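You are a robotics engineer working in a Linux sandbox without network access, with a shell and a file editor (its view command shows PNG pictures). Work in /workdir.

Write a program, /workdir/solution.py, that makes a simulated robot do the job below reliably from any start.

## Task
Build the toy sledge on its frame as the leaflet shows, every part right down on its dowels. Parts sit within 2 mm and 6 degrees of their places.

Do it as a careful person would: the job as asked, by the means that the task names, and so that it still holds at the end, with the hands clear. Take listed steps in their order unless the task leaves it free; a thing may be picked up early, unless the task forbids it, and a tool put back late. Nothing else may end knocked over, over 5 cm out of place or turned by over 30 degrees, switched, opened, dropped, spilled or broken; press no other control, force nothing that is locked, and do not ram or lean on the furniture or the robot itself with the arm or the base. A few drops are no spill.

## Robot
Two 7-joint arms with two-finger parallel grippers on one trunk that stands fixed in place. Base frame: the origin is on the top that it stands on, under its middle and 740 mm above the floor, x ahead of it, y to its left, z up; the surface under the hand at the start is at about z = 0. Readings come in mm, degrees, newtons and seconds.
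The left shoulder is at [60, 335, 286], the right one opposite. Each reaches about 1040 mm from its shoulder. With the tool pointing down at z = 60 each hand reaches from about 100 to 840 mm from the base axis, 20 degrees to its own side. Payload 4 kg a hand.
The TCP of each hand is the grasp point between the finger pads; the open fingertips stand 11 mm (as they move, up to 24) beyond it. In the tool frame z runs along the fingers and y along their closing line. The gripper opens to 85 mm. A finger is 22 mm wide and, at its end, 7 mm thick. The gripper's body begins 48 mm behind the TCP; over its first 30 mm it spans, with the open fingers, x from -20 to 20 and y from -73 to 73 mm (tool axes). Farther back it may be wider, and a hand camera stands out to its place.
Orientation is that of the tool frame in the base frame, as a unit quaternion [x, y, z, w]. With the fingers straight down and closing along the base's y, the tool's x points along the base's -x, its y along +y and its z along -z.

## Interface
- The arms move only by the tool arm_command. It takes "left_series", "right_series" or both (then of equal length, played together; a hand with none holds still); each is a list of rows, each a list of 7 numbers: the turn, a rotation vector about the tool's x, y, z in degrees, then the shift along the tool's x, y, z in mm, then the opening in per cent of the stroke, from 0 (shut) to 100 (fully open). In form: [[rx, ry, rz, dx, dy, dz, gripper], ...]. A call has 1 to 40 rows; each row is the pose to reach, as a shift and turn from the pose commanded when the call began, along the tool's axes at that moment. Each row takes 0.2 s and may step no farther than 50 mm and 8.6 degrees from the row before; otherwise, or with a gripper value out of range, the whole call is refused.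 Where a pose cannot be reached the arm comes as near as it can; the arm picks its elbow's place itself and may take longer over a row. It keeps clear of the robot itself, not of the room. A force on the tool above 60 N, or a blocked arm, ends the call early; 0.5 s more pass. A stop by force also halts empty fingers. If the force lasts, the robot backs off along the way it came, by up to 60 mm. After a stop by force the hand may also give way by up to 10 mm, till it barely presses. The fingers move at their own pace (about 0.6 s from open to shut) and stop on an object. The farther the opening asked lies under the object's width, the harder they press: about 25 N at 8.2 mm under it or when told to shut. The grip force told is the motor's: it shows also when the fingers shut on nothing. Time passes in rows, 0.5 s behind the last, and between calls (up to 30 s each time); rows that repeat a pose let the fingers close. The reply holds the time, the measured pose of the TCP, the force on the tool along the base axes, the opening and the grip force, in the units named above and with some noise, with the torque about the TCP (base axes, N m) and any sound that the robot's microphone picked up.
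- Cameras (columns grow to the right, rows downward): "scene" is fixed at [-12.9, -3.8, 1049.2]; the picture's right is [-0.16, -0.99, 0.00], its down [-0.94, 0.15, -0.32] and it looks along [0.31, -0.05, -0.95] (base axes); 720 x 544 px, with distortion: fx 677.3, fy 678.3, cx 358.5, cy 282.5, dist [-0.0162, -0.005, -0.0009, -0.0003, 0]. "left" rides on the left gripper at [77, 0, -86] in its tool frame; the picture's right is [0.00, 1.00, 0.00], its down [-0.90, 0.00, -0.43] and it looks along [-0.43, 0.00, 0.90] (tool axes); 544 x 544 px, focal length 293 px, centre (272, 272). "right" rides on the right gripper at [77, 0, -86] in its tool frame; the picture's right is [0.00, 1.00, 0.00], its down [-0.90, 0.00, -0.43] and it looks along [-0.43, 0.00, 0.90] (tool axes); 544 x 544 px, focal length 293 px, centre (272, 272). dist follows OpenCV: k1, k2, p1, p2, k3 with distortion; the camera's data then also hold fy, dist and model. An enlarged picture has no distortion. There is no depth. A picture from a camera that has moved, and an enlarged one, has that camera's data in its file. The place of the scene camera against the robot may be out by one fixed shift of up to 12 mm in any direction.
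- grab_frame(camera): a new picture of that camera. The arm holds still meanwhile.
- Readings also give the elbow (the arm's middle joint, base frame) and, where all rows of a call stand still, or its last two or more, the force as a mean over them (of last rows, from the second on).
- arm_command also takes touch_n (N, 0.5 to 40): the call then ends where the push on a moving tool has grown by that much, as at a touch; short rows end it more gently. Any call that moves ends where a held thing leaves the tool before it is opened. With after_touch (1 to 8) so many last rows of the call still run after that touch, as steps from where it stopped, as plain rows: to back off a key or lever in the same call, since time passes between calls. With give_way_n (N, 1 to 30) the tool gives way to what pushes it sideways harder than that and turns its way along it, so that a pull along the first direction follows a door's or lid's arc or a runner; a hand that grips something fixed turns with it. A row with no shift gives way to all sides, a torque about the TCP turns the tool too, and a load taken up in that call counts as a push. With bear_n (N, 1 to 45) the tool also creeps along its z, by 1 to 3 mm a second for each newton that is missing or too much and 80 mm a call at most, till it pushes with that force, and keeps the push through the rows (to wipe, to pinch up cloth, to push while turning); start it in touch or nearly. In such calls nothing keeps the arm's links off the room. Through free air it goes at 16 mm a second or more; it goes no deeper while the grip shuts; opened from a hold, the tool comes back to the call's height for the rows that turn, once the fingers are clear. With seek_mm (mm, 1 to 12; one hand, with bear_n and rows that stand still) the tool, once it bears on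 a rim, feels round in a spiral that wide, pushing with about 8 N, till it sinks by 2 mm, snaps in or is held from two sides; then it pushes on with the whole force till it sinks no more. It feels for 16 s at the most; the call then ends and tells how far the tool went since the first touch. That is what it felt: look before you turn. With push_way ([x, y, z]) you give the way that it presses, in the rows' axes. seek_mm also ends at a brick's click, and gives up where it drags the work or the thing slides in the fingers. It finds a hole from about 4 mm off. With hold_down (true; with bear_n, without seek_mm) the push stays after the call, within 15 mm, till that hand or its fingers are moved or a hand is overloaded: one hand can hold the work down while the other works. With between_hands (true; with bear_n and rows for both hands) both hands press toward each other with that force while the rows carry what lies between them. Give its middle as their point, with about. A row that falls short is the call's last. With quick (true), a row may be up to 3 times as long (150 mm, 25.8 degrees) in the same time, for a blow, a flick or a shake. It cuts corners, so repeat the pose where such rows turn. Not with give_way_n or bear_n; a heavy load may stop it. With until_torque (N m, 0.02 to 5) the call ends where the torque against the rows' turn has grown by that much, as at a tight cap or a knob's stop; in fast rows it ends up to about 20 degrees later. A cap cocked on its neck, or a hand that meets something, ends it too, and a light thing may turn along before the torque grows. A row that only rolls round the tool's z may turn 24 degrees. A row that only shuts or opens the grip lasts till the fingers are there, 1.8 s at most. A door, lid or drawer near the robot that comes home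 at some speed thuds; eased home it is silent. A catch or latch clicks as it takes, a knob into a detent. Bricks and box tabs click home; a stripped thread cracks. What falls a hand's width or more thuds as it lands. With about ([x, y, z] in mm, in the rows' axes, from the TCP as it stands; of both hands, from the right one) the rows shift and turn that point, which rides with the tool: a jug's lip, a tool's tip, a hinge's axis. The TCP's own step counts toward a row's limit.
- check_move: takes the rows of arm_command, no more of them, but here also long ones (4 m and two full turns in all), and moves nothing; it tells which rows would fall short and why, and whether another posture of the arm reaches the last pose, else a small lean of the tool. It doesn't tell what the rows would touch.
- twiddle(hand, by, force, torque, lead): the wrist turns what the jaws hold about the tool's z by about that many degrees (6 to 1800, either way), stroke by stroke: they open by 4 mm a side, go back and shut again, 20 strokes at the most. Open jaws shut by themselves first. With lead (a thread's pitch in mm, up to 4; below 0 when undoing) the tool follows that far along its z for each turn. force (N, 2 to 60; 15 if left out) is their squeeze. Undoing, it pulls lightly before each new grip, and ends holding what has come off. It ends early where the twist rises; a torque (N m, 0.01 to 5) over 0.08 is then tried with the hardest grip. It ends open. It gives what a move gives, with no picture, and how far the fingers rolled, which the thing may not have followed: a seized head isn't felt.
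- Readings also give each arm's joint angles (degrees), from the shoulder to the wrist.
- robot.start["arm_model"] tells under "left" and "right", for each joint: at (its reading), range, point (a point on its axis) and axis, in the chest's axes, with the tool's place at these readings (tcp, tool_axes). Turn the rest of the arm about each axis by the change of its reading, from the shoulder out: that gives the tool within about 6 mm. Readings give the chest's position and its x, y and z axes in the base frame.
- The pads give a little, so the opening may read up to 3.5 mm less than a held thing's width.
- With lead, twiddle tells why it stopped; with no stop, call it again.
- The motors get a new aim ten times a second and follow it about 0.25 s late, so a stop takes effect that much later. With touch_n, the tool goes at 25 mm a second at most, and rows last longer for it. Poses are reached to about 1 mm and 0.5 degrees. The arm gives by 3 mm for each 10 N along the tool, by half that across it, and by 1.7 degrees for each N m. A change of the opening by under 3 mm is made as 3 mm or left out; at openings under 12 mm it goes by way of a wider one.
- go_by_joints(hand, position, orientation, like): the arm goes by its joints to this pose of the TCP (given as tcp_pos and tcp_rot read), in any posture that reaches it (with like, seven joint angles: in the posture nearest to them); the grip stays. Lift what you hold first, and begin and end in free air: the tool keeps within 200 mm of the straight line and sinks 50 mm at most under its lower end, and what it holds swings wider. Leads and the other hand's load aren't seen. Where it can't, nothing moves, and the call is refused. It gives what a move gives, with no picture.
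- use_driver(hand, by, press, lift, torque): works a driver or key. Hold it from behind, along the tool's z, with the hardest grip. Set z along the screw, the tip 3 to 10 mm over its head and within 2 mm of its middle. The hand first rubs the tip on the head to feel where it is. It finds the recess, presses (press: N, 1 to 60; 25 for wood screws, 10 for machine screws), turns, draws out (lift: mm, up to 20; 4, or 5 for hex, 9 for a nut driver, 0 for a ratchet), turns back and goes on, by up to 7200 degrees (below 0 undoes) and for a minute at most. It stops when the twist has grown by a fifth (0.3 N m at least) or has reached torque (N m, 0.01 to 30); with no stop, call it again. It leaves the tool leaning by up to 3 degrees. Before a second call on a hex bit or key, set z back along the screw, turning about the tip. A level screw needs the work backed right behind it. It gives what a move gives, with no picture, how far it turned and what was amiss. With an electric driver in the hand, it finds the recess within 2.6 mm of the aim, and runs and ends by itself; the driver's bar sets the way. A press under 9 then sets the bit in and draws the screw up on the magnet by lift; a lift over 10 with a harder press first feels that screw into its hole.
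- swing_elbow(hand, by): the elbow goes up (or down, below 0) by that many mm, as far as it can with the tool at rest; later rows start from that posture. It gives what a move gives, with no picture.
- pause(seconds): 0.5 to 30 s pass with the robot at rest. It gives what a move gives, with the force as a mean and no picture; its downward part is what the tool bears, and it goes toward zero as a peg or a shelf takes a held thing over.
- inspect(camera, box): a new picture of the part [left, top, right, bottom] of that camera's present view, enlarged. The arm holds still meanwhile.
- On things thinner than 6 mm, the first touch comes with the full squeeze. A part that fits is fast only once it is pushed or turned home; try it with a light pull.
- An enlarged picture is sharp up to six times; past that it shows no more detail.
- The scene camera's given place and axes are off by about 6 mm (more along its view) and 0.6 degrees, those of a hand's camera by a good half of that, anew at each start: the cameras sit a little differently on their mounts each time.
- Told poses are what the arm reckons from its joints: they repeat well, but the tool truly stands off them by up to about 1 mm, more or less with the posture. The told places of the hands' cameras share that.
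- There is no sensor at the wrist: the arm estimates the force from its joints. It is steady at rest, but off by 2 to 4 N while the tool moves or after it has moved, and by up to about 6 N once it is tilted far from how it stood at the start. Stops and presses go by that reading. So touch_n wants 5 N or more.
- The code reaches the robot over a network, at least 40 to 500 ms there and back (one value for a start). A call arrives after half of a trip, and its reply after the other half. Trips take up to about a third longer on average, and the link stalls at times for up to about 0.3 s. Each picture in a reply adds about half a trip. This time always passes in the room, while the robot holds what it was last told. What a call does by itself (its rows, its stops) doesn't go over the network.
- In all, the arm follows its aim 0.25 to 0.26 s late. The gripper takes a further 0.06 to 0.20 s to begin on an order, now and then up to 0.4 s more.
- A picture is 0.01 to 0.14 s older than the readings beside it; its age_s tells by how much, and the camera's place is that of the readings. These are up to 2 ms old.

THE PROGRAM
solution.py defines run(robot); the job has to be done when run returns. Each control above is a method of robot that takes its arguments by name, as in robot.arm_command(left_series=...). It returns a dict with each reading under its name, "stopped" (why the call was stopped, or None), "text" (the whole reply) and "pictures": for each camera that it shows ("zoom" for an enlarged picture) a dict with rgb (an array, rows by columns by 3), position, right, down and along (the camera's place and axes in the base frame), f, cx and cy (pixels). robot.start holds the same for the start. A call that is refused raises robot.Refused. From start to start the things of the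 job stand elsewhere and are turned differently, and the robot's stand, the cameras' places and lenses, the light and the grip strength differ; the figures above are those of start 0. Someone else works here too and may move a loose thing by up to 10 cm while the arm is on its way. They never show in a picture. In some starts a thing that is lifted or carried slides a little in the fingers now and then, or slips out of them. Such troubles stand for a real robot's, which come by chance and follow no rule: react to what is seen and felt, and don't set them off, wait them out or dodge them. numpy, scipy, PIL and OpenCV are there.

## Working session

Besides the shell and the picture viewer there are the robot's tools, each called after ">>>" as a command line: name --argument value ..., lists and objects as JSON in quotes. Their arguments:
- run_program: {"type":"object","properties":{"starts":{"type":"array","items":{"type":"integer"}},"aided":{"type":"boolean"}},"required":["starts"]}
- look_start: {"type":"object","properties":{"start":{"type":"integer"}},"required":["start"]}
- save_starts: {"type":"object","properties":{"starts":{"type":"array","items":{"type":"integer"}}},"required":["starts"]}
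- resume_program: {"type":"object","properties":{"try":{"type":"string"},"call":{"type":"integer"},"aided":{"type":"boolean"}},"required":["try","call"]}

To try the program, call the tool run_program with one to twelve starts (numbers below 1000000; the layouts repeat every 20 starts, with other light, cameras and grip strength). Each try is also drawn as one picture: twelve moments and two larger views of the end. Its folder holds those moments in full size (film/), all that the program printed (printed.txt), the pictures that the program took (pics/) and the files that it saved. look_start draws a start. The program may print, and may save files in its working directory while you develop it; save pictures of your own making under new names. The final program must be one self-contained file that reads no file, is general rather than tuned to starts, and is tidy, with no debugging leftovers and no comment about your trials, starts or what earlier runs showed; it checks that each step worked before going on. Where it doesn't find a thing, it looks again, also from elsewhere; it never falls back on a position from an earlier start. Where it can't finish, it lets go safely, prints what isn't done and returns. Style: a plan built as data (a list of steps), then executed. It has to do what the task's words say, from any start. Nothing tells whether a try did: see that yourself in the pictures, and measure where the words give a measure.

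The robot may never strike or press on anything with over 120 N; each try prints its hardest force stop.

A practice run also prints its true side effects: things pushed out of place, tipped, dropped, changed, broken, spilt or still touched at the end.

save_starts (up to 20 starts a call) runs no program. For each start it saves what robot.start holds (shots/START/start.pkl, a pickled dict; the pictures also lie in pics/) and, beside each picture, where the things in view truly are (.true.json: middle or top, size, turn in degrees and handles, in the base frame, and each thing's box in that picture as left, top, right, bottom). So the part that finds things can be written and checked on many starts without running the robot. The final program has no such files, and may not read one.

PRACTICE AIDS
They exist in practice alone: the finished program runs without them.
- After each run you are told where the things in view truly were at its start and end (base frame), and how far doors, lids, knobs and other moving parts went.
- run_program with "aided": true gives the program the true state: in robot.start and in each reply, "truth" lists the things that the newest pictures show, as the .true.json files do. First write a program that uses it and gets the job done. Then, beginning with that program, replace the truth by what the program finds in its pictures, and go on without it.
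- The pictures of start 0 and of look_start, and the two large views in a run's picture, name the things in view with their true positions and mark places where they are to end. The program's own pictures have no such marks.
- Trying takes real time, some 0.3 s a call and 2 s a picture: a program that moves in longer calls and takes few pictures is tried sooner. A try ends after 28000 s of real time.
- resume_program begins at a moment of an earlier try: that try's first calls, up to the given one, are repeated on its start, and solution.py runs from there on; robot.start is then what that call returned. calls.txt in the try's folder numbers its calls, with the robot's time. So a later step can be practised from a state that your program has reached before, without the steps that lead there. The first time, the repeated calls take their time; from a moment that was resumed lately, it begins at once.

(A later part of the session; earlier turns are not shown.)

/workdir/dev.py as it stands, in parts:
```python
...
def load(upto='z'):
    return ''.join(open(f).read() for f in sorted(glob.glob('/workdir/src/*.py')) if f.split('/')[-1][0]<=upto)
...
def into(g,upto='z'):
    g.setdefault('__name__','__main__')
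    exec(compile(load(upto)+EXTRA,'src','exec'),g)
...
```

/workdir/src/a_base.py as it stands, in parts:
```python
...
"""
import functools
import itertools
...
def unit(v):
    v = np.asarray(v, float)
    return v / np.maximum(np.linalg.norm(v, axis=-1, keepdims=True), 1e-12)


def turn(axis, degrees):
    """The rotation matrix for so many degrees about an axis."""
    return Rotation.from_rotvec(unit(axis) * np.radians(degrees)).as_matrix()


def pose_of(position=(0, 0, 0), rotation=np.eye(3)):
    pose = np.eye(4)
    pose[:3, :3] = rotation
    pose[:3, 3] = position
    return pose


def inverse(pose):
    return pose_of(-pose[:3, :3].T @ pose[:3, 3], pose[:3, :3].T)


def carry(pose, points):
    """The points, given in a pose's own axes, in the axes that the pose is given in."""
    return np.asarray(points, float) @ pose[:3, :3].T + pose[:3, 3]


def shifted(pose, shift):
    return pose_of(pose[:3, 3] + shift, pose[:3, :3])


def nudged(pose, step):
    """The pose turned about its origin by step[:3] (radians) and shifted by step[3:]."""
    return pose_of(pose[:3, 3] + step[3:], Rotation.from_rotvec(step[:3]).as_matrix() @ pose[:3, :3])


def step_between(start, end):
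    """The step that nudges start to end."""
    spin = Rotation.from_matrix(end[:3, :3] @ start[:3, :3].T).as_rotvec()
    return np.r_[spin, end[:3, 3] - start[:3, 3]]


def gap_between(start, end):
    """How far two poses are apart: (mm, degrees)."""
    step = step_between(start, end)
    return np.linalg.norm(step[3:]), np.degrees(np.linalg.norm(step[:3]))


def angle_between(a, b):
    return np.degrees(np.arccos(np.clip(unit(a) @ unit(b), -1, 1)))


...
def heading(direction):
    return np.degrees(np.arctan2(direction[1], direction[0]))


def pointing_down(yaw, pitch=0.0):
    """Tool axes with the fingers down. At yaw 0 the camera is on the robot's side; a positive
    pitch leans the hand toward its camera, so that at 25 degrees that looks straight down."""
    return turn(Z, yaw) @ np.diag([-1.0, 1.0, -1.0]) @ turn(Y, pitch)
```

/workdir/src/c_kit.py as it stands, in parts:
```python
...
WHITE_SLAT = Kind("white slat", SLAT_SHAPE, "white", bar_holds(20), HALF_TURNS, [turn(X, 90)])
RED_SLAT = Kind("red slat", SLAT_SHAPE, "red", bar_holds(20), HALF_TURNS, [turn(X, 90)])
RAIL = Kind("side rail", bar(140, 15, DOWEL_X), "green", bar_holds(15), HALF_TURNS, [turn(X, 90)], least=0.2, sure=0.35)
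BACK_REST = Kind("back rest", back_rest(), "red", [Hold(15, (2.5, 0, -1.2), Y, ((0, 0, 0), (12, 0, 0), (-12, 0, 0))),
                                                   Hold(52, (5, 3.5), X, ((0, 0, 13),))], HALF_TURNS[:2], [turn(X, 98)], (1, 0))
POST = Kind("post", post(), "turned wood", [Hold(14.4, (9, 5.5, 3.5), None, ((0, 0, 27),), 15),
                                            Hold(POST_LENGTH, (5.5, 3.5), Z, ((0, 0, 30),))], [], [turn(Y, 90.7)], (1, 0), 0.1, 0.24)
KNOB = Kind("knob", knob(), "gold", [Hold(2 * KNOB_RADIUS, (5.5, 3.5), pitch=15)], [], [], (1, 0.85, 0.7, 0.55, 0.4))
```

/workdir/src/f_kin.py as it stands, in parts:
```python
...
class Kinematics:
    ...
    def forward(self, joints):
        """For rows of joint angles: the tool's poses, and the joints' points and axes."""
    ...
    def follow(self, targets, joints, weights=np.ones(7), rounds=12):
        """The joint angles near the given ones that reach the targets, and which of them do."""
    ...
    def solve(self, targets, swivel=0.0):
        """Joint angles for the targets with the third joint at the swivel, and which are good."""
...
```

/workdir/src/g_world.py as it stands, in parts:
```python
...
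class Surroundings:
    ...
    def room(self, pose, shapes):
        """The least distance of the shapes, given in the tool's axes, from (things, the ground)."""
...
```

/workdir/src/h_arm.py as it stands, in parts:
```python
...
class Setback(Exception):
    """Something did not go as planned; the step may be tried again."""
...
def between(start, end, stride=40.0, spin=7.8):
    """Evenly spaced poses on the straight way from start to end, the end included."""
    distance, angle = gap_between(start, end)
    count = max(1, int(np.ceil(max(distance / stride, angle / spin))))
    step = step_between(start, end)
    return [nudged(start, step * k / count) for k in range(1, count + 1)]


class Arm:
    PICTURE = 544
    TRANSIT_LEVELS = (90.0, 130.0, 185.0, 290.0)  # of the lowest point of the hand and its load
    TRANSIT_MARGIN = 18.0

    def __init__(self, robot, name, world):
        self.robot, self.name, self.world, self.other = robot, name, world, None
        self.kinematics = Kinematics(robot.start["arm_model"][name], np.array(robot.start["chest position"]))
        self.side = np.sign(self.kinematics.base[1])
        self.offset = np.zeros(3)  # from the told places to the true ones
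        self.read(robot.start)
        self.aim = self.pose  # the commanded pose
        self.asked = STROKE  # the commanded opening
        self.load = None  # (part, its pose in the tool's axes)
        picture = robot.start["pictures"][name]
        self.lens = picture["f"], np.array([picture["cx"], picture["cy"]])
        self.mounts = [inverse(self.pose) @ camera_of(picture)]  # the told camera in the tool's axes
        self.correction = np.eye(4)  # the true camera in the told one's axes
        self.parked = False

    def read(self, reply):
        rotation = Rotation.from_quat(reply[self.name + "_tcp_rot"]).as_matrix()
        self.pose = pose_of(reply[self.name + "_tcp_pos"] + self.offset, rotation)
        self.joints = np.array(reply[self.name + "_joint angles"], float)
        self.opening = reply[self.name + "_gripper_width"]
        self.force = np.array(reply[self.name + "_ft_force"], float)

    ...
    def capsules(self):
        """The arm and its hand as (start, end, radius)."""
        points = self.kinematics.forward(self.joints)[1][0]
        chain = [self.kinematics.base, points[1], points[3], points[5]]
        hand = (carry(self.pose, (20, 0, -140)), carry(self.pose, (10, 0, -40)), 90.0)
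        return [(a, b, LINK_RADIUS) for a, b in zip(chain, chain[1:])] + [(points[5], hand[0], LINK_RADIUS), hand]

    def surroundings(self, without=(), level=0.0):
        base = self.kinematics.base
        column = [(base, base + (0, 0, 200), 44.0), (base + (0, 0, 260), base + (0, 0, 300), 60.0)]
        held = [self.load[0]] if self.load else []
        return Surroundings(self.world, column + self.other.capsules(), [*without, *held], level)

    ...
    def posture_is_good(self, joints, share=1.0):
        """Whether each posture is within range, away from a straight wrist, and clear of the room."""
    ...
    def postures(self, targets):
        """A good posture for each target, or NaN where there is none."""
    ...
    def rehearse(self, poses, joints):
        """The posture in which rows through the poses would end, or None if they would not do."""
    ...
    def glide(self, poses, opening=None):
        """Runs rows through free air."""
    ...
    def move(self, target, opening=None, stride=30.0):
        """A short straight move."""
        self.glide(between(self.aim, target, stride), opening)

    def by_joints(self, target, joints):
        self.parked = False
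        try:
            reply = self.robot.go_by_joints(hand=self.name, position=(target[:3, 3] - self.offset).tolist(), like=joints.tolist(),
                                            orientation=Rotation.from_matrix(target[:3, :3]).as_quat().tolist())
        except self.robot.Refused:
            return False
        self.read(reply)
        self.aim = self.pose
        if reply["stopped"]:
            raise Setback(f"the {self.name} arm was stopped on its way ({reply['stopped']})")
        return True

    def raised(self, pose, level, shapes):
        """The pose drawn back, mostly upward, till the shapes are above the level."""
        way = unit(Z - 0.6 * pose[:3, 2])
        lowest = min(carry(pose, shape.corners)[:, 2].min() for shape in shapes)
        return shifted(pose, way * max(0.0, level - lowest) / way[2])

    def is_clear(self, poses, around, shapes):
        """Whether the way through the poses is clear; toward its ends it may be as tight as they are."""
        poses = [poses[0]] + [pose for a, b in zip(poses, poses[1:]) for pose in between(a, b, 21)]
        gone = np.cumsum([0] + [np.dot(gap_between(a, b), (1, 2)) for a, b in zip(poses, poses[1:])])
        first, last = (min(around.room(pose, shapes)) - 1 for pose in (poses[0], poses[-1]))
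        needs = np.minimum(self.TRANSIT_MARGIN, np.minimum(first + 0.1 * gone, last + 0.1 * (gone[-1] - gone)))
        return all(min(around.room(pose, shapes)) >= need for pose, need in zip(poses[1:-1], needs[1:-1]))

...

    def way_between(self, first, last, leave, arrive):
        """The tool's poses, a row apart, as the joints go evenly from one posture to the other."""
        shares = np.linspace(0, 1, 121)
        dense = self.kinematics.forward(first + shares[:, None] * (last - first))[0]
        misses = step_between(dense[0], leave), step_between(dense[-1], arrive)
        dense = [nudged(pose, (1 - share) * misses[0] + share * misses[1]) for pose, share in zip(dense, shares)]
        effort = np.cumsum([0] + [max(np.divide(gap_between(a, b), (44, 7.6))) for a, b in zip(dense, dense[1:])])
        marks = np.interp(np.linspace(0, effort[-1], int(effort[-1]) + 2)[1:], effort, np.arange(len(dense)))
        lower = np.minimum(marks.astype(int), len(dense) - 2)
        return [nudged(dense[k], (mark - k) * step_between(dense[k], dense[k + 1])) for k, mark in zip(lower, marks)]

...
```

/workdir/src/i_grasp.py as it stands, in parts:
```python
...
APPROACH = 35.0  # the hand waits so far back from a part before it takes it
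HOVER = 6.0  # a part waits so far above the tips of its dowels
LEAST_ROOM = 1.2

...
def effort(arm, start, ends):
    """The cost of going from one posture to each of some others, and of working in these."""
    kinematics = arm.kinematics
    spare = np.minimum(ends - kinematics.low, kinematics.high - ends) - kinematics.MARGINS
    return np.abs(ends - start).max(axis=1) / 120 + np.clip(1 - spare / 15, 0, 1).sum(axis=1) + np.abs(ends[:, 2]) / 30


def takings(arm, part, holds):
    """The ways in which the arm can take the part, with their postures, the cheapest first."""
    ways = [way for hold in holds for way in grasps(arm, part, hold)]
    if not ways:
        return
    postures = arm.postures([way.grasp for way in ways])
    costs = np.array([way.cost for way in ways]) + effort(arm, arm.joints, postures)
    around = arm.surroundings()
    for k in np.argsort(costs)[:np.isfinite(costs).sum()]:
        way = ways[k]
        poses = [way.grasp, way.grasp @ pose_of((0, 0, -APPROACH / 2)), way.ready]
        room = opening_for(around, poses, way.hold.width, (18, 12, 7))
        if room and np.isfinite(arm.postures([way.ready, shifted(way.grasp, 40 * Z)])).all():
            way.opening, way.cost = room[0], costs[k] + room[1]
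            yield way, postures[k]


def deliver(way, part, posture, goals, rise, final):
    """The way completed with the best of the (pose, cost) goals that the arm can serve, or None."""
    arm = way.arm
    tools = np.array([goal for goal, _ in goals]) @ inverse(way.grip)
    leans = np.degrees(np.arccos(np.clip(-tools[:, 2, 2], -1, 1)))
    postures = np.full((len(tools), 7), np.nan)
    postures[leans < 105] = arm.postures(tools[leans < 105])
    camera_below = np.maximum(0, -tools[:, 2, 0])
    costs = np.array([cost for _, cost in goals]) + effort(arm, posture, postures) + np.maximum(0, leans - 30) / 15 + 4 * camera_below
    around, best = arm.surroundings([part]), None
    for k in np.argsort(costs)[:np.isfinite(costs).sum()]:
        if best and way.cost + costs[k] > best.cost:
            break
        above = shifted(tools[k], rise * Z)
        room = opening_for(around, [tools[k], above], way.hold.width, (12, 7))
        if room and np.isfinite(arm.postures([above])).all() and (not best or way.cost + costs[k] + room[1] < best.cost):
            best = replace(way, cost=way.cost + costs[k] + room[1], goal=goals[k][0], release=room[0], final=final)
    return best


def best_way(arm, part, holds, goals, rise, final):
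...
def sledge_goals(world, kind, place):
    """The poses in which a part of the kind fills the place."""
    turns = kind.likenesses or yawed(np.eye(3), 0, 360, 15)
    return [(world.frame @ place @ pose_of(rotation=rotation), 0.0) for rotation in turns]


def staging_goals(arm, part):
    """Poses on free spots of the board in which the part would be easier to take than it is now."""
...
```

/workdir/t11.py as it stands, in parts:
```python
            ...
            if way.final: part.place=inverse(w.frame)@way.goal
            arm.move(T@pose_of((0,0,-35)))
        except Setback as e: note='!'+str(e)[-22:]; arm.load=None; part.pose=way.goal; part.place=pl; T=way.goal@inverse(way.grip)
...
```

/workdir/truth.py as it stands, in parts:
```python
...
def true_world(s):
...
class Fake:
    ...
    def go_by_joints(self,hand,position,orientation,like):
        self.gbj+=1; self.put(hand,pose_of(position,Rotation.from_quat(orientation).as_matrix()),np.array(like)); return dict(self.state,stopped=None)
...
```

```bash
cd /workdir && python3 - <<'E'
p='/workdir/src/h_arm.py'; s=open(p).read()
s=s.replace("""        needs = np.minimum(self.TRANSIT_MARGIN, np.minimum(first + 0.1 * gone, last + 0.1 * (gone[-1] - gone)))
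""","""        needs = np.minimum(first + 0.25 * np.maximum(0, gone - 50), last + 0.25 * np.maximum(0, gone[-1] - gone - 50))
        needs = np.minimum(needs, self.TRANSIT_MARGIN)
""")
s=s.replace("first, last = (min(around.room(pose, shapes)) - 1 for","first, last = (0.7 * min(around.room(pose, shapes)) - 0.5 for")
open(p,'w').write(s)
p='/workdir/src/i_grasp.py'; s=open(p).read()
s=s.replace("np.clip(1 - spare / 15, 0, 1).sum(axis=1)","2 * np.clip(1 - spare / 20, 0, 1).sum(axis=1)")
s=s.replace("arm.postures([way.ready, shifted(way.grasp, 40 * Z)])","arm.postures([way.ready, shifted(way.grasp, 40 * Z), drawn_back(way.ready, 70)])")
s=s.replace("arm.postures([above])","arm.postures([above, drawn_back(above, 60)])")
open(p,'w').write(s)
p='/workdir/src/h_arm.py'; s=open(p).read()
s=s.replace('''        """The pose drawn back, mostly upward, till the shapes are above the level."""
        way = unit(Z - 0.6 * pose[:3, 2])
        lowest = min(carry(pose, shape.corners)[:, 2].min() for shape in shapes)
        return shifted(pose, way * max(0.0, level - lowest) / way[2])
''','''        """The pose drawn back till the shapes are above the level."""
        lowest = min(carry(pose, shape.corners)[:, 2].min() for shape in shapes)
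        return drawn_back(pose, max(0.0, level - lowest))
''')
s=s.replace('''class Arm:
''','''def drawn_back(tool, rise):
    """The tool's pose so much higher, and drawn back a little along the fingers."""
    way = Z - 0.6 * tool[:3, 2]
    return shifted(tool, way * rise / way[2])


class Arm:
''')
open(p,'w').write(s)
p='/workdir/src/a_base.py'; s=open(p).read()
s=s.replace("""pitch leans the hand toward its camera, so that at 25 degrees that looks straight down.""","""pitch brings the camera on top, so that at 25 degrees it looks straight down.""")
open(p,'w').write(s)
E
python3 - <<'E'
import pickle
st=pickle.load(open('/workdir/shots/0/start.pkl','rb')); print(st['arm_model']['right']['range']); print(st.keys()); print(st['pictures']['scene'].keys())
E
sed -i 's/arm.move(T@pose_of((0,0,-35)))/arm.move(T@pose_of((0,0,-APPROACH)))/' t11.py
(timeout 570 python3 t11.py 0 2 6 7 9 10 > tmp/a.txt 2>&1 &  timeout 570 python3 t11.py 14 16 17 3 19 1 > tmp/b.txt 2>&1; wait); cat tmp/a.txt tmp/b.txt | cut -c1-420
```

```text
[[-175.0, 175.0], [-126.0, 126.0], [-175.0, 175.0], [2.0, 145.0], [-175.0, 175.0], [-117.0, 117.0], [-175.0, 175.0]]
dict_keys(['stopped', 'text', 't', 'left_tcp_pos', 'left_tcp_rot', 'left_ft_force', 'left_moment', 'left_gripper_width', 'left_grasp_force', 'left_joint angles', 'left_elbow', 'right_tcp_pos', 'right_tcp_rot', 'right_ft_force', 'right_moment', 'right_gripper_width', 'right_grasp_force', 'right_joint angles', 'right_elbow', 'chest position', 'chest axes', 'pictures', 'arm_model'])
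dict_keys(['position', 'right', 'down', 'along', 'f', 'cx', 'cy', 'fy', 'dist', 'model', 'age_s', 'rgb'])
0 wh:l2 90/0>90/0 | re:l5 96/0>90/0 | re:l10 90/-14>-90/-14 | po:r3 74/29>151/29 | po:r3 29/14>144/14 | po:r4 74/29>122/29 | po:r5 14/29>115/29 | si:r1 78/0>90/0 | si:r2 95/0>90/0 | ba:l1 126/0>180/0 | kn:r1 90/14>96/14 | kn:r2 14/14>93/14 rows 523 gbj 2 49s
  travel fail right [342.62   6.38 118.21] -> [ 467.   -347.     70.46] [  85.53   55.9     9.41   87.86   40.44   80.4  -146.11]
    90.0 1 13 2 [20 20  0 -4 -7  2  0 19 40 40 40 40 40 40 40 40 38] False True True
    130.0 2 12 3 [20 25 33  6  2 12 19 37 40 40 40 40 40 40 40 40 40 38] False True True
    185.0 4 12 5 [20 28 29 22 16 40 40 40 40 40 40 40 40 40 40 40 40 40 40 40 40 38] False True True
    290.0 ik None [ -2.56  13.91   0.    89.2   -0.    76.89 -97.44]
  travel fail right [342.62   6.38 118.21] -> [ 347.   -256.     70.46] [  85.53   55.9     9.41   87.86   40.44   80.4  -146.11]
    90.0 1 13 2 [ 20  20  -3 -11 -15   5  18  31  40  40  40  40  40  40  40  40  38] False True True
    130.0 2 13 3 [20 25 33 10  1  9 25 40 40 40 40 40 40 40 40 40 40 40 38] False True True
    185.0 4 13 5 [20 28 29 22 16 40 40 40 40 40 40 40 40 40 40 40 40 40 40 40 40 40 38] False True True
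    290.0 ik None [  14.22   -0.91    0.    106.33   -0.     74.58 -126.22]
2 wh:l4 118/0>90/0 | re:l4 146/0>90/0 | re:l13 124/-16>90/-14 | po:r2 120/14>144/14 | po:r3 74/14>154/14 | po:r3 14/14>132/14 | po(relay):r27 -173/-29>66/-29 | po:r11 -114/-29>134/60 | si:r1 80/0>90/0!arm found no clear way | si:r2 68/0>90/0!arm found no clear way | ba:l1 76/0>0/0 | kn:r1 105/14>96/14 | kn:r1 120/14>99/14 rows 572 gbj 0 48s
6 wh:l11 27/29>90/29 | re:l8 90/0>90/0 | re:l10 95/-14>-90/-14 | po:r3 74/14>158/14 | po:r3 60/14>164/14 | po:r5 29/29>137/29 | po:NONE | si:r1 175/0>-89/0 | si:r1 -91/0>-89/0 | ba:l1 -132/0>180/0 | kn:r1 -90/14>-88/15 | kn:r3 -30/14>-79/14 rows 499 gbj 0 43s
7 wh:l4 90/0>90/0 | re:l5 90/0>90/0 | re:l13 123/-30>92/-30 | po:r3 90/14>153/14 | po:r3 74/14>163/14 | po:r5 105/29>150/29 | po:l12 177/14>29/-75 | si:r1 131/0>90/0 | si:r2 76/0>90/0 | ba:l1 92/0>180/0 | kn:r1 120/14>89/14 | kn:r1 90/14>93/14 rows 472 gbj 3 38s
9 wh:l2 115/0>90/0 | re:l4 92/0>90/0 | re:l15 84/-14>-89/-14 | po:r2 44/14>140/14 | po:r3 29/14>145/14 | po:r4 60/29>116/29 | po:r5 14/29>122/29 | si:r2 100/0>90/0 | si:r2 161/0>-89/0 | ba:l1 -72/0>-180/0 | kn:r1 -120/14>-88/14 | kn(relay):r16 -40/14>169/-43 | kn:r11 168/0>-74/-88 rows 593 gbj 1 61s
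  travel fail right [279.   329.4   68.14] -> [378.    83.6  112.14] [  73.93   55.55   10.42   64.82  -19.03   47.37 -147.65]
    90.0 2 25 1 [30 24 14 20 27 34 40 40 40 40 40 40 40 34 34 34 31 28 25 17 12  8  8  9 10 11 10 12  6] False True True
    130.0 4 25 2 [30 25 16  9  6 12 18 25 27 29 32 37 40 40 40 40 40 40 40 40 40 40 40 40 40 40 40 40 40 40 30  6] False True True
    185.0 5 25 4 [30 22 12  7  3  3  9 15 15 16 17 20 24 29 36 40 40 40 40 40 40 40 40 40 40 40 40 40 40 40 40 40 40 32  6] False True True
    290.0 9 25 7 [ 30  23  13   7   4   3   3  -8 -17 -20 -11  -1   9  12  13  15  18  22  28  34  40  40  40  40  40  40  40  40  40  40  40  40  40  40  40  40  40  40  40  40  36   6] False True True
  travel fail right [279.   329.4   68.14] -> [269.47 -70.69  84.75] [  73.93   55.55   10.42   64.82  -19.03   47.37 -147.65]
    90.0 2 10 1 [34 25 16 40 40 40 40 40 40 40 40 40 40 13] False True True
    130.0 3 9 3 [34 23 12  7 35 40 40 40 40 40 40 40 40 40 18 13] False True True
    185.0 5 9 5 [34 23 13  7  4  3 32 40 40 40 40 40 40 40 40 40 40 40 20 13] False True True
    290.0 9 9 8 [34 23 13  7  4  3  3  3  3  7 34 40 40 40 40 40 40 40 40 40 40 40 40 40 40 24 13] False True True
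  travel fail right [279.   329.4   68.14] -> [ 307.31 -318.47   84.75] [  73.93   55.55   10.42   64.82  -19.03   47.37 -147.65]
    90.0 2 17 1 [34 25 16 26 40 40 24  3 12 18  8  8 13 40 40 40 40 40 40 40 11] False True True
    130.0 3 17 3 [34 23 12  7 18 40 40 40 19 20 40 40 40 40 40 40 40 40 40 40 40 40 19 11] False True True
    185.0 5 16 5 [34 23 13  7  4  3 16 40 40 40 40 40 40 40 40 40 40 40 40 40 40 40 40 40 40 20 11] False True True
    290.0 9 16 8 [34 23 13  7  4  3  3  3  3  7 18 40 40 40 40 40 40 40 40 40 40 40 40 40 40 40 40 40 40 40 40 40 25 11] False True True
  travel fail right [279.   329.4   68.14] -> [ 245.24 -258.76   84.75] [  73.93   55.55   10.42   64.82  -19.03   47.37 -147.65]
    90.0 2 15 1 [34 25 16 31 40 40 13 -2 21 17 13 10 40 40 40 40 40 25 12] False True True
    130.0 3 15 3 [34 23 12  7 23 40 40 25  9 40 40 40 40 40 40 40 40 40 40 40 18 12] False True True
    185.0 5 14 5 [34 23 13  7  4  3 22 40 40 40 40 40 40 40 40 40 40 40 40 40 40 40 40 20 12] False True True
    290.0 ik [  73.38   42.16   13.5    45.42  -15.7    79.72 -153.38] [nan nan nan nan nan nan nan]
  travel fail right [279.   329.4   68.14] -> [ 359.9 -439.7  250. ] [  73.93   55.55   10.42   64.82  -19.03   47.37 -147.65]
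    90.0 2 21 1 [34 25 16 18 36 40 40 40 15 40 40 40 40 40 40 40 40 40 40 40 40 40 40 22 22] False True True
    130.0 3 21 1 [34 22 12  7 11 31 40 40 40 40 40 40 40 40 40 40 40 40 40 40 40 40 40 40 22 22] False True True
    185.0 5 21 1 [34 23 13  7  4  3  9 30 40 40 40 40 40 40 40 40 40 40 40 40 40 40 40 40 40 40 22 22] False True True
    290.0 9 21 3 [34 23 13  7  4  3  3  3  3  7 13 35 40 40 40 40 40 40 40 40 40 40 40 40 40 40 40 40 40 40 22 22 22 22] False True True
  travel fail right [279.   329.4   68.14] -> [ 359.9 -439.7  250. ] [  73.93   55.55   10.42   64.82  -19.03   47.37 -147.65]
    90.0 2 25 1 [34 25 16 18 33 40 40 40 12 40 40 40 40 40 40 40 40 40 40 40 40 40 40 40 40 40 40 40 40] False True True
    130.0 3 25 1 [34 22 12  7 11 29 40 40 40 40 40 40 40 40 40 40 40 40 40 40 40 40 40 40 40 40 40 40 40 40] False True True
    185.0 5 25 1 [34 23 13  7  4  3 10 29 40 40 40 40 40 40 40 40 40 40 40 40 40 40 40 40 40 40 40 40 40 40 40 40] False True True
    290.0 9 25 3 [34 23 13  7  4  3  3  3  3  7 15 34 40 40 40 40 40 40 40 40 40 40 40 40 40 40 40 40 40 40 40 40 40 40 40 40 40 40] False True True
  travel fail right [279.   329.4   68.14] -> [ 359.9 -439.7  250. ] [  73.93   55.55   10.42   64.82  -19.03   47.37 -147.65]
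    90.0 2 21 1 [34 25 16 18 34 40 40 40 14 40 40 40 40 40 40 40 40 40 40 40 40 40 40 40 40] False True True
    130.0 3 21 1 [34 22 12  7 11 30 40 40 40 40 40 40 40 40 40 40 40 40 40 40 40 40 40 40 40 40] False True True
    185.0 5 21 1 [34 23 13  7  4  3  9 29 40 40 40 40 40 40 40 40 40 40 40 40 40 40 40 40 40 40 40 40] False True True
    290.0 9 21 3 [34 23 13  7  4  3  3  3  3  7 14 34 40 40 40 40 40 40 40 40 40 40 40 40 40 40 40 40 40 40 40 40 40 40] False True True
  travel fail right [279.   329.4   68.14] -> [ 389.9 -359.7  250. ] [  73.93   55.55   10.42   64.82  -19.03   47.37 -147.65]
    90.0 2 19 1 [34 25 16 18 36 40 40 40 20 40 40 40 40 40 40 40 40 40 40 40 40 40 40] False True True
    130.0 3 18 1 [34 22 12  7 13 34 40 40 40 40 40 40 40 40 40 40 40 40 40 40 40 40 40] False True True
    185.0 5 18 1 [34 23 13  7  4  3 11 34 40 40 40 40 40 40 40 40 40 40 40 40 40 40 40 40 40] False True True
    290.0 9 18 3 [34 23 13  7  4  3  3  3  3  7 15 38 40 40 40 40 40 40 40 40 40 40 40 40 40 40 40 40 40 40 40] False True True
  travel fail right [279.   329.4   68.14] -> [ 389.9 -359.7  250. ] [  73.93   55.55   10.42   64.82  -19.03   47.37 -147.65]
    90.0 2 24 1 [34 25 16 19 34 40 40 40 21 40 40 40 40 40 40 40 40 40 40 40 40 40 40 40 40 40 40 40] False True True
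    130.0 3 24 1 [34 22 12  7 13 30 40 40 40 40 40 40 40 40 40 40 40 40 40 40 40 40 40 40 40 40 40 40 40] False True True
    185.0 5 24 1 [34 23 13  7  4  3 11 30 40 40 40 40 40 40 40 40 40 40 40 40 40 40 40 40 40 40 40 40 40 40 40] False True True
    290.0 9 24 3 [34 23 13  7  4  3  3  3  3  7 16 36 40 40 40 40 40 40 40 40 40 40 40 40 40 40 40 40 40 40 40 40 40 40 40 40 40] False True True
  travel fail right [279.   329.4   68.14] -> [ 389.9 -359.7  250. ] [  73.93   55.55   10.42   64.82  -19.03   47.37 -147.65]
    90.0 2 19 1 [34 25 16 18 34 40 40 40 21 40 40 40 40 40 40 40 40 40 40 40 40 40 40] False True True
    130.0 3 18 1 [34 22 12  7 13 32 40 40 40 40 40 40 40 40 40 40 40 40 40 40 40 40 40] False True True
    185.0 5 18 1 [34 23 13  7  4  3 11 32 40 40 40 40 40 40 40 40 40 40 40 40 40 40 40 40 40] False True True
    290.0 9 18 3 [34 23 13  7  4  3  3  3  3  7 15 37 40 40 40 40 40 40 40 40 40 40 40 40 40 40 40 40 40 40 40] False True True
  travel fail right [279.   329.4   68.14] -> [ 389.9 -299.7  250. ] [  73.93   55.55   10.42   64.82  -19.03   47.37 -147.65]
    90.0 2 17 1 [34 25 16 19 38 40 40 40 40 40 40 40 40 40 40 40 40 40 40 40 40] False True True
    130.0 3 17 1 [34 22 12  7 13 34 40 40 40 40 40 40 40 40 40 40 40 40 40 40 40 40] False True True
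    185.0 5 16 1 [34 23 13  7  4  3 12 37 40 40 40 40 40 40 40 40 40 40 40 40 40 40 40] False True True
    290.0 9 16 3 [34 23 13  7  4  3  3  3  3  7 17 40 40 40 40 40 40 40 40 40 40 40 40 40 40 40 40 40 40] False True True
  travel fail right [279.   329.4   68.14] -> [ 389.9 -299.7  250. ] [  73.93   55.55   10.42   64.82  -19.03   47.37 -147.65]
    90.0 2 24 1 [34 25 16 19 31 40 40 40 40 40 40 40 40 40 40 40 40 40 40 40 40 40 40 40 40 40 40 40] False True True
    130.0 3 24 1 [34 22 12  7 13 27 40 40 40 40 40 40 40 40 40 40 40 40 40 40 40 40 40 40 40 40 40 40 40] False True True
    185.0 5 24 1 [34 23 13  7  4  3 11 28 40 40 40 40 40 40 40 40 40 40 40 40 40 40 40 40 40 40 40 40 40 40 40] False True True
    290.0 9 24 3 [34 23 13  7  4  3  3  3  3  7 16 33 40 40 40 40 40 40 40 40 40 40 40 40 40 40 40 40 40 40 40 40 40 40 40 40 40] False True True
  travel fail right [279.   329.4   68.14] -> [ 389.9 -299.7  250. ] [  73.93   55.55   10.42   64.82  -19.03   47.37 -147.65]
    90.0 2 17 1 [34 25 16 19 36 40 40 40 40 40 40 40 40 40 40 40 40 40 40 40 40] False True True
    130.0 3 17 1 [34 22 12  7 13 32 40 40 40 40 40 40 40 40 40 40 40 40 40 40 40 40] False True True
    185.0 5 16 1 [34 23 13  7  4  3 13 35 40 40 40 40 40 40 40 40 40 40 40 40 40 40 40] False True True
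    290.0 9 16 3 [34 23 13  7  4  3  3  3  3  7 17 40 40 40 40 40 40 40 40 40 40 40 40 40 40 40 40 40 40] False True True
Traceback (most recent call last):
  File "/workdir/t11.py", line 15, in <module>
    arm=sorted(arms,key=lambda a:-a.side*part.pose[1,3])[rank]; arm.other.park()
                                                                ~~~~~~~~~~~~~~^^
  File "src", line 1201, in park
Setback: the right arm found no place to wait
  travel fail right [313.17   3.41 136.71] -> [ 174.22 -254.91   74.66] [  74.35   37.53    6.23   95.6    23.15   66.02 -135.91]
    90.0 1 9 2 [13 13 -2  9 34 40 40 40 40 40 40 20 12] False True True
    130.0 1 9 3 [13 15  3 27 40 40 40 40 40 40 40 40 40 12] False True True
    185.0 ik [  75.33   32.45    5.71   88.97   21.97   77.38 -132.46] [nan nan nan nan nan nan nan]
    290.0 ik [  76.92   28.5     5.53   75.01   21.41   94.67 -127.31] [nan nan nan nan nan nan nan]
  travel fail right [313.17   3.41 136.71] -> [  36.4  -435.34   65.66] [  74.35   37.53    6.23   95.6    23.15   66.02 -135.91]
    90.0 1 27 2 [13 13 12 18  4  1 20 40 40 40 40 40 40 40 40 40 40 40 40 40 40 40 40 40 29 20 15 14 16 22 13] False True True
    130.0 ik [  74.57   36.15    6.07   94.22   22.81   68.7  -135.08] [nan nan nan nan nan nan nan]
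    185.0 ik [  75.33   32.45    5.71   88.97   21.97   77.38 -132.46] [nan nan nan nan nan nan nan]
    290.0 ik [  76.92   28.5     5.53   75.01   21.41   94.67 -127.31] [nan nan nan nan nan nan nan]
14 wh:l4 83/0>90/0 | re:l5 90/0>90/0 | re:l8 109/0>90/0 | po:r4 44/29>133/29 | po:r5 0/29>126/29 | po:r7 60/39>122/40!arm found no clear way | po:r9 -75/39>126/39!arm found no clear way | si:r2 92/0>90/0 | si:r9 87/-29>-90/-29 | ba:l1 119/0>0/0 | kn:r1 -105/14>-90/14 | kn:r1 -135/14>-84/14 rows 480 gbj 1 48s
  travel fail right [305.93  95.23 136.71] -> [  69.22 -210.91   65.66] [  88.27   40.78   17.82   90.34   20.7    59.07 -114.97]
    90.0 1 38 2 [12 12  6  4  8 15 24 40 40 40 40 40 40 40 40 40 40 40 39 36 38 40 29 16  8  7  5  8 20 35 34 30 31 36 40 40 40 40 40 40 23 13] False True True
    130.0 1 38 4 [12 16 12 10 15 17 27 40 40 40 40 40 40 40 40 40 40 40 40 40 40 40 40 40 39 38 37 40 40 40 40 40 40 40 40 40 40 40 40 40 40 40 21 13] False True True
    185.0 ik [  89.55   35.51   17.64   84.51   20.26   69.86 -111.86] [nan nan nan nan nan nan nan]
    290.0 ik [  91.09   31.11   17.67   71.57   20.01   86.59 -106.84] [nan nan nan nan nan nan nan]
Traceback (most recent call last):
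  File "/workdir/t11.py", line 20, in <module>
    if not best: out.append(kind.name[:2]+':NONE'); w.parts.remove([p for p in w.loose if p.kind is kind][0]); break
                                                                   ~~~~~~~~~~~~~~~~~~~~~~~~~~~~~~~~~~~~~~^^^
IndexError: list index out of range
```

```bash
cd /workdir && python3 - <<'E'
p='/workdir/src/h_arm.py'; s=open(p).read()
old=s[s.index("    def raised(self, pose, level, shapes):"):s.index("    def way_between(self")]
new='''    def is_clear(self, poses, around, shapes, margin):
        """Whether the way through the poses is clear; toward its ends it may be as tight as they are."""
        poses = [poses[0]] + [pose for a, b in zip(poses, poses[1:]) for pose in between(a, b, 1.2 * margin + 4)]
        gone = np.cumsum([0] + [np.dot(gap_between(a, b), (1, 2)) for a, b in zip(poses, poses[1:])])
        first, last = (0.7 * min(around.room(pose, shapes)) - 0.5 for pose in (poses[0], poses[-1]))
        needs = np.minimum(first + 0.25 * np.maximum(0, gone - 50), last + 0.25 * np.maximum(0, gone[-1] - gone - 50))
        order = np.argsort(np.minimum(gone, gone[-1] - gone))
        return all(min(around.room(poses[k], shapes)) >= min(needs[k], margin) for k in order)

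    def routes(self, target, shapes):
        """(rows up, rows across, rows down, posture before these) of the ways to the target, short ones first."""
        def raised(pose, level):
            return drawn_back(pose, max(0.0, level - min(carry(pose, shape.corners)[:, 2].min() for shape in shapes)))

        ups = [between(self.aim, raised(self.aim, level), 30) for level in self.TRANSIT_LEVELS]
        ups = [(rows, self.rehearse(rows, self.joints)) for rows in ups]
        arrivals = [raised(target, level) for level in self.TRANSIT_LEVELS]
        downs = list(zip(arrivals, self.postures(arrivals)))
        pairs = sorted(itertools.product(range(len(ups)), repeat=2), key=lambda pair: (min(pair) == 0, sum(pair)))
        for lift, aside in ((0, 0), (20, 0), (20, 25), (20, -25), (45, 0)):
            for (up, first), (arrive, last) in ((ups[i], downs[j]) for i, j in pairs):
                if first is not None and not np.isnan(last[0]):
                    across = self.way_between(first, last, up[-1], arrive, (aside, 0, 0, -lift, 0, lift, 0))
                    yield up, across, between(arrive, target, 30), last

    def travel(self, target, opening=None, then=()):
        """Goes to the target clear of everything, in a posture that allows the poses to follow."""
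        shapes = self.shapes(max(self.opening, opening or 0))
        around = self.surroundings()
        onward = [pose for a, b in zip([target, *then], then) for pose in between(a, b)]
        direct = between(self.aim, target)
        if (gap_between(self.aim, target)[0] < 130 and self.rehearse(direct + onward, self.joints) is not None
                and self.is_clear([self.aim] + direct, around, shapes, self.TRANSIT_MARGINS[0])):
            return self.glide(direct, opening)
        for margin in self.TRANSIT_MARGINS:
            for up, across, down, posture in self.routes(target, shapes):
                if not self.is_clear([self.aim] + up + across + down, around, shapes, margin):
                    continue
                ends = self.rehearse(up + across + down + onward, self.joints)
                if ends is not None and abs(ends[2]) < 65:
                    return self.glide(up + across + down, opening)
                if self.rehearse(down + onward, posture) is not None:
                    self.glide(up + across[:self.reachable_rows(up + across) - len(up)], opening)
                    if self.by_joints(across[-1], posture):
                        return self.glide(down)
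                    raise Setback(f"the {self.name} arm could not change its posture")
        raise Setback(f"the {self.name} arm found no clear way")

'''
print(old[-900:])
E
grep -n "go_by_joints" runs/00[2-6]*/calls.txt | head -8; sed -n 1,12p runs/007_start22/calls.txt | cut -c1-200
```

```text
es), self.raised(target, level, shapes)
            up, down = between(self.aim, leave, 30), between(arrive, target, 30)
            first, last = self.rehearse(up, self.joints), self.postures([arrive])[0]
            if first is None or np.isnan(last[0]):
                continue
            across = self.way_between(first, last, leave, arrive)
            if not self.is_clear([self.aim] + up + across + down, around, shapes):
                continue
            ends = self.rehearse(across + down + onward, first)
            if ends is not None and abs(ends[2]) < 65:
                return self.glide(up + across + down, opening)
            if self.rehearse(down + onward, last) is not None:
                self.glide(up, opening)
                if self.by_joints(arrive, last):
                    return self.glide(down)
        raise Setback(f"the {self.name} arm found no clear way")


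runs/005_start0/calls.txt:1:1 3.7 s go_by_joints
runs/005_start0/calls.txt:2:2 7.9 s go_by_joints
runs/005_start0/calls.txt:3:3 10.9 s go_by_joints
runs/005_start0/calls.txt:5:5 16.6 s go_by_joints
runs/005_start0/calls.txt:7:7 26.5 s go_by_joints
runs/005_start0/calls.txt:9:9 30.0 s go_by_joints
runs/005_start0/calls.txt:11:11 40.1 s go_by_joints
runs/005_start0/calls.txt:13:13 52.5 s go_by_joints
1 6.2 s arm_command
2 11.8 s arm_command
3 13.3 s arm_command
4 16.0 s arm_command
5 16.4 s inspect
6 21.1 s arm_command
7 21.5 s inspect
8 25.5 s arm_command
9 25.9 s inspect
10 29.8 s arm_command
11 30.3 s inspect
12 34.9 s arm_command
```

```bash
cd /workdir && python3 - <<'E'
p='/workdir/src/h_arm.py'; s=open(p).read()
old=s[s.index("    def raised(self, pose, level, shapes):"):]
new='''    def is_clear(self, poses, around, shapes, margin):
        """Whether the way through the poses is clear; toward its ends it may be as tight as they are."""
        poses = [poses[0]] + [pose for a, b in zip(poses, poses[1:]) for pose in between(a, b, margin + 6)]
        gone = np.cumsum([0] + [np.dot(gap_between(a, b), (1, 2)) for a, b in zip(poses, poses[1:])])
        first, last = (0.7 * min(around.room(pose, shapes)) - 0.5 for pose in (poses[0], poses[-1]))
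        needs = np.minimum(first + 0.25 * np.maximum(0, gone - 50), last + 0.25 * np.maximum(0, gone[-1] - gone - 50))
        order = np.argsort(np.minimum(gone, gone[-1] - gone))
        return all(min(around.room(poses[k], shapes)) >= min(needs[k], margin) for k in order)

    def way_between(self, first, last):
        """The tool's poses, a row apart, as the joints go evenly from one (pose, posture) to the other."""
        shares = np.linspace(0, 1, 61)
        dense = self.kinematics.forward(first[1] + shares[:, None] * (last[1] - first[1]))[0]
        misses = step_between(dense[0], first[0]), step_between(dense[-1], last[0])
        dense = [nudged(pose, (1 - share) * misses[0] + share * misses[1]) for pose, share in zip(dense, shares)]
        effort = np.cumsum([0] + [max(np.divide(gap_between(a, b), (44, 7.6))) for a, b in zip(dense, dense[1:])])
        marks = np.interp(np.linspace(0, effort[-1], int(effort[-1]) + 2)[1:], effort, np.arange(len(dense)))
        lower = np.minimum(marks.astype(int), len(dense) - 2)
        return [nudged(dense[k], (mark - k) * step_between(dense[k], dense[k + 1])) for k, mark in zip(lower, marks)]

    def routes(self, target, shapes):
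        """Lists of (pose, posture) that lead from above the hand to above the target, the plain ones first."""
        def above(pose):
            lowest = min(carry(pose, shape.corners)[:, 2].min() for shape in shapes)
            return [drawn_back(pose, rise) for rise in np.unique(np.maximum(0, np.array(self.TRANSIT_LEVELS) - lowest))]

        starts = [(pose, self.rehearse(between(self.aim, pose), self.joints)) for pose in above(self.aim)]
        starts = [stop for stop in starts if stop[1] is not None]
        ends = [stop for stop in zip(above(target), self.postures(above(target))) if not np.isnan(stop[1][0])]
        pairs = sorted(itertools.product(starts, ends), key=lambda pair: pair[0][0][2, 3] + pair[1][0][2, 3])
        yield from pairs
        for detour, (first, last) in zip(self.DETOURS, itertools.cycle(pairs[len(pairs) // 2:])):
            posture = (first[1] + last[1]) / 2 + detour
            if self.posture_is_good(posture)[0]:
                yield first, (self.kinematics.forward(posture)[0][0], posture), last

    def travel(self, target, opening=None, then=()):
        """Goes to the target clear of everything, in a posture that allows the poses to follow."""
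        shapes = self.shapes(max(self.opening, opening or 0))
        around = self.surroundings()
        onward = [pose for a, b in zip([target, *then], then) for pose in between(a, b)]
        direct = between(self.aim, target)
        if (gap_between(self.aim, target)[0] < 130 and self.rehearse(direct + onward, self.joints) is not None
                and self.is_clear([self.aim] + direct, around, shapes, self.TRANSIT_MARGINS[0])):
            return self.glide(direct, opening)
        for margin in self.TRANSIT_MARGINS:
            for stops in self.routes(target, shapes):
                up, down = between(self.aim, stops[0][0], 30), between(stops[-1][0], target, 30)
                rows = up + [pose for leg in zip(stops, stops[1:]) for pose in self.way_between(*leg)] + down
                if not self.is_clear([self.aim] + rows, around, shapes, margin):
                    continue
                posture = self.rehearse(rows + onward, self.joints)
                if posture is not None and abs(posture[2]) < 65:
                    return self.glide(rows, opening)
                if self.rehearse(down + onward, stops[-1][1]) is not None:
                    self.glide(up, opening)
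                    for stop in stops[1:]:
                        self.by_joints(*stop)
                    return self.glide(down)
        raise Setback(f"the {self.name} arm found no clear way")

    def visit(self, targets, opening=None):
        """Travels to the first of the targets that it can; returns whether there was one."""
        around, shapes = self.surroundings(), self.shapes(opening)
        for target, joints in zip(targets, self.postures(targets)):
            if not np.isnan(joints[0]) and min(around.room(target, shapes)) > 10:
                with contextlib.suppress(Setback):
                    self.travel(target, opening)
                    return True
        return False

    def park(self):
        """Takes the hand to its own side, out of the other one's way."""
        if not self.parked:
            axes = [pointing_down(heading(-self.pose[:3, 0])), self.rest[:3, :3]]
            if not self.visit([pose_of(self.rest[:3, 3] - (0, self.side * y, 0), rotation) for y in (0, 60) for rotation in axes]):
                raise Setback(f"the {self.name} arm found no place to wait")
            self.parked = True

    @contextlib.contextmanager
    def imagined_parked(self):
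        joints = self.joints
        if not self.parked:
            self.joints = self.kinematics.solve([self.rest])[0][0]
        try:
            yield
        finally:
            self.joints = joints
'''
s=s.replace(old,new)
old=s[s.index("    def by_joints(self"):s.index("    def is_clear(self")]
new='''    def by_joints(self, target, joints):
        self.parked = False
        try:
            reply = self.robot.go_by_joints(hand=self.name, position=(target[:3, 3] - self.offset).tolist(), like=joints.tolist(),
                                            orientation=Rotation.from_matrix(target[:3, :3]).as_quat().tolist())
        except self.robot.Refused as refusal:
            raise Setback(f"the {self.name} arm could not change its posture") from refusal
        self.read(reply)
        self.aim = self.pose
        if reply["stopped"]:
            raise Setback(f"the {self.name} arm was stopped on its way ({reply['stopped']})")

'''
s=s.replace(old,new)
s=s.replace("    TRANSIT_MARGIN = 18.0\n","""    TRANSIT_MARGINS = (18.0, 9.0)
    DETOURS = np.random.default_rng(1).normal(size=(40, 7)) * np.outer(np.linspace(10, 40, 40), (1, 0.6, 0.3, 1, 1, 1, 1))
""")
s=s.replace("""        points = self.kinematics.forward(self.joints)[1][0]
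        chain""","""        (tool,), (points,), _ = self.kinematics.forward(self.joints)
        chain""").replace("carry(self.pose, (20, 0, -140)), carry(self.pose, (10, 0, -40))","carry(tool, (20, 0, -140)), carry(tool, (10, 0, -40))")
s=s.replace("""        self.parked = False

    def read""","""        self.rest = pose_of(self.kinematics.base + (300, 110 * self.side, 270), pointing_down(180))
        self.parked = False

    def read""")
open(p,'w').write(s)
p='/workdir/src/a_base.py'; s=open(p).read()
s=s.replace("import functools","import contextlib\nimport functools")
open(p,'w').write(s)

p='/workdir/src/i_grasp.py'; s=open(p).read()
s=s.replace('''def takings(arm''','''def can_withdraw(arm, around, poses, shapes):
    """Whether the hand can stand at the poses, and from the last be drawn back into the open."""
    back = drawn_back(poses[-1], 70)
    return np.isfinite(arm.postures([*poses, back])).all() and min(around.room(back, shapes)) > 12


def takings(arm''')
s=s.replace("if room and np.isfinite(arm.postures([way.ready, shifted(way.grasp, 40 * Z), drawn_back(way.ready, 70)])).all():","if room and can_withdraw(arm, around, [shifted(way.grasp, LIFT * Z), way.ready], arm.shapes(room[0])):")
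s=s.replace("if room and np.isfinite(arm.postures([above, drawn_back(above, 60)])).all() and (not best or way.cost + costs[k] + room[1] < best.cost):","if room and (not best or way.cost + costs[k] + room[1] < best.cost) and can_withdraw(arm, around, [above], arm.shapes(room[0])):")
s=s.replace("LEAST_ROOM = 1.2","LIFT = 30.0\nLEAST_ROOM = 1.2")
s+='''

def choose_way(arms, parts, place, rise):
    """The cheapest (part, way) that brings one of the parts to the place, or nearer to that; else None."""
    options = []
    for final, far, extra in ((True, False, 0), (False, False, 7), (True, True, 3), (False, True, 10)):
        for part in parts:
            arm = sorted(arms, key=lambda arm: -arm.side * part.pose[1, 3])[far]
            kind = part.kind
            with arm.other.imagined_parked():
                if final:
                    way = best_way(arm, part, kind.holds[:1], sledge_goals(arm.world, kind, place), rise, True)
                else:
                    way = best_way(arm, part, kind.holds, staging_goals(arm, part), LIFT, False)
            if way:
                options.append((way.cost + extra, part, way))
        options.sort(key=lambda option: option[0])
        if options and options[0][0] < 11:
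            break
    return options[0][1:] if options else None
'''
open(p,'w').write(s)
E
cat > t11.py <<'E'
import dev,sys; dev.into(globals()); exec(open('truth.py').read())
def place(x,y,z,yaw=0): return pose_of((x,y,z),turn(Z,yaw))
STEPS=[(WHITE_SLAT,place(0,0,4.5),9),(RED_SLAT,place(0,36,4.5),20),(RED_SLAT,place(0,-36,4.5),20)]+[(POST,place(x,y,9),11) for x,y in((-56,36),(-56,-36),(56,36),(56,-36))]+[(RAIL,place(0,y,55.5),18) for y in(36,-36)]+[(BACK_REST,place(-56,0,64.5,90),9)]+[(KNOB,place(56,y,68.5),9) for y in(36,-36)]
def desc(T):
    lean=angle_between(T[:3,2],-Z); return '%d/%d'%(heading(-T[:3,0]) if lean<80 else heading(-T[:3,2]),lean*np.sign(T[2,0]))
for s in map(int,sys.argv[1:]):
    w,st=true_world(s); r=Fake(st); arms=[Arm(r,n,w) for n in('left','right')]; arms[0].other,arms[1].other=arms[1],arms[0]
    out=[]; t00=time.time()
    for kind,pl,eng in STEPS:
      for tries in range(3):
        best=choose_way(arms,[p for p in w.loose if p.kind is kind],pl,eng+HOVER)
        if not best: out.append(kind.name[:2]+':NONE'); break
        part,way=best; arm=way.arm; note=''
        try:
            arm.other.park()
            arm.travel(way.ready,way.opening,[way.grasp]); arm.move(way.grasp,way.hold.width); arm.load=(part,way.grip); arm.move(shifted(way.grasp,30*Z))
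            T=way.goal@inverse(way.grip); arm.travel(shifted(T,(eng+HOVER)*Z),then=[T]); arm.move(T,way.release); arm.load=None
            part.pose=way.goal
            if way.final: part.place=inverse(w.frame)@way.goal
            arm.move(T@pose_of((0,0,-APPROACH)))
        except Setback as e: note='!'+str(e)[-22:]; arm.load=None; part.pose=way.goal; part.place=pl; T=way.goal@inverse(way.grip)
        if note or way.cost>7 or not way.final: out.append('%s%s:%s%.0f %s>%s%s'%(kind.name[:2],'' if way.final else '(relay)',arm.name[0],way.cost,desc(way.grasp),desc(T),note))
        if part.place is not None: break
    print(s,' | '.join(out),'rows',r.rows,'gbj',r.gbj,'%.0fs'%(time.time()-t00),flush=True)
E
(timeout 570 python3 t11.py 2 6 7 9 10 > tmp/a.txt 2>&1 &  timeout 570 python3 t11.py 14 16 17 3 19 > tmp/b.txt 2>&1; wait); cat tmp/a.txt tmp/b.txt | cut -c1-420
```

```text
2 po(relay):r28 -173/-29>66/-29 | po:r11 -114/-29>134/60 rows 614 gbj 0 62s
6 wh:l11 27/29>90/29 | re:l8 90/0>90/0 | re:l10 95/-14>-90/-14 | po:NONE rows 465 gbj 0 47s
7 po:l12 177/14>29/-75 rows 548 gbj 0 46s
9 kn(relay):r15 139/0>-40/58 | kn:r10 -41/-14>-75/73 rows 614 gbj 1 73s
10 re:r10 90/-14>-90/-14 | po:l12 -171/14>30/-75 rows 542 gbj 1 73s
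14 re:l8 109/0>90/0 | po:r11 60/-39>156/-39 | si:r9 87/-29>-90/-29 rows 594 gbj 1 87s
16 re:r10 -77/26>-89/14 | po:NONE rows 533 gbj 0 57s
17 re:l9 85/-14>-89/-14 | po:r8 14/39>131/39 rows 504 gbj 1 53s
3 re:r6 -89/0>-89/0!arm found no clear way | si:r8 -92/-29>-90/-29 rows 427 gbj 1 75s
19 wh:l2 -89/0>-89/0!found no place to wait | re:l5 -81/0>-89/0!found no place to wait | re:l8 -103/0>90/0!found no place to wait | po:l1 -120/14>-123/14!found no place to wait rows 285 gbj 0 44s
```

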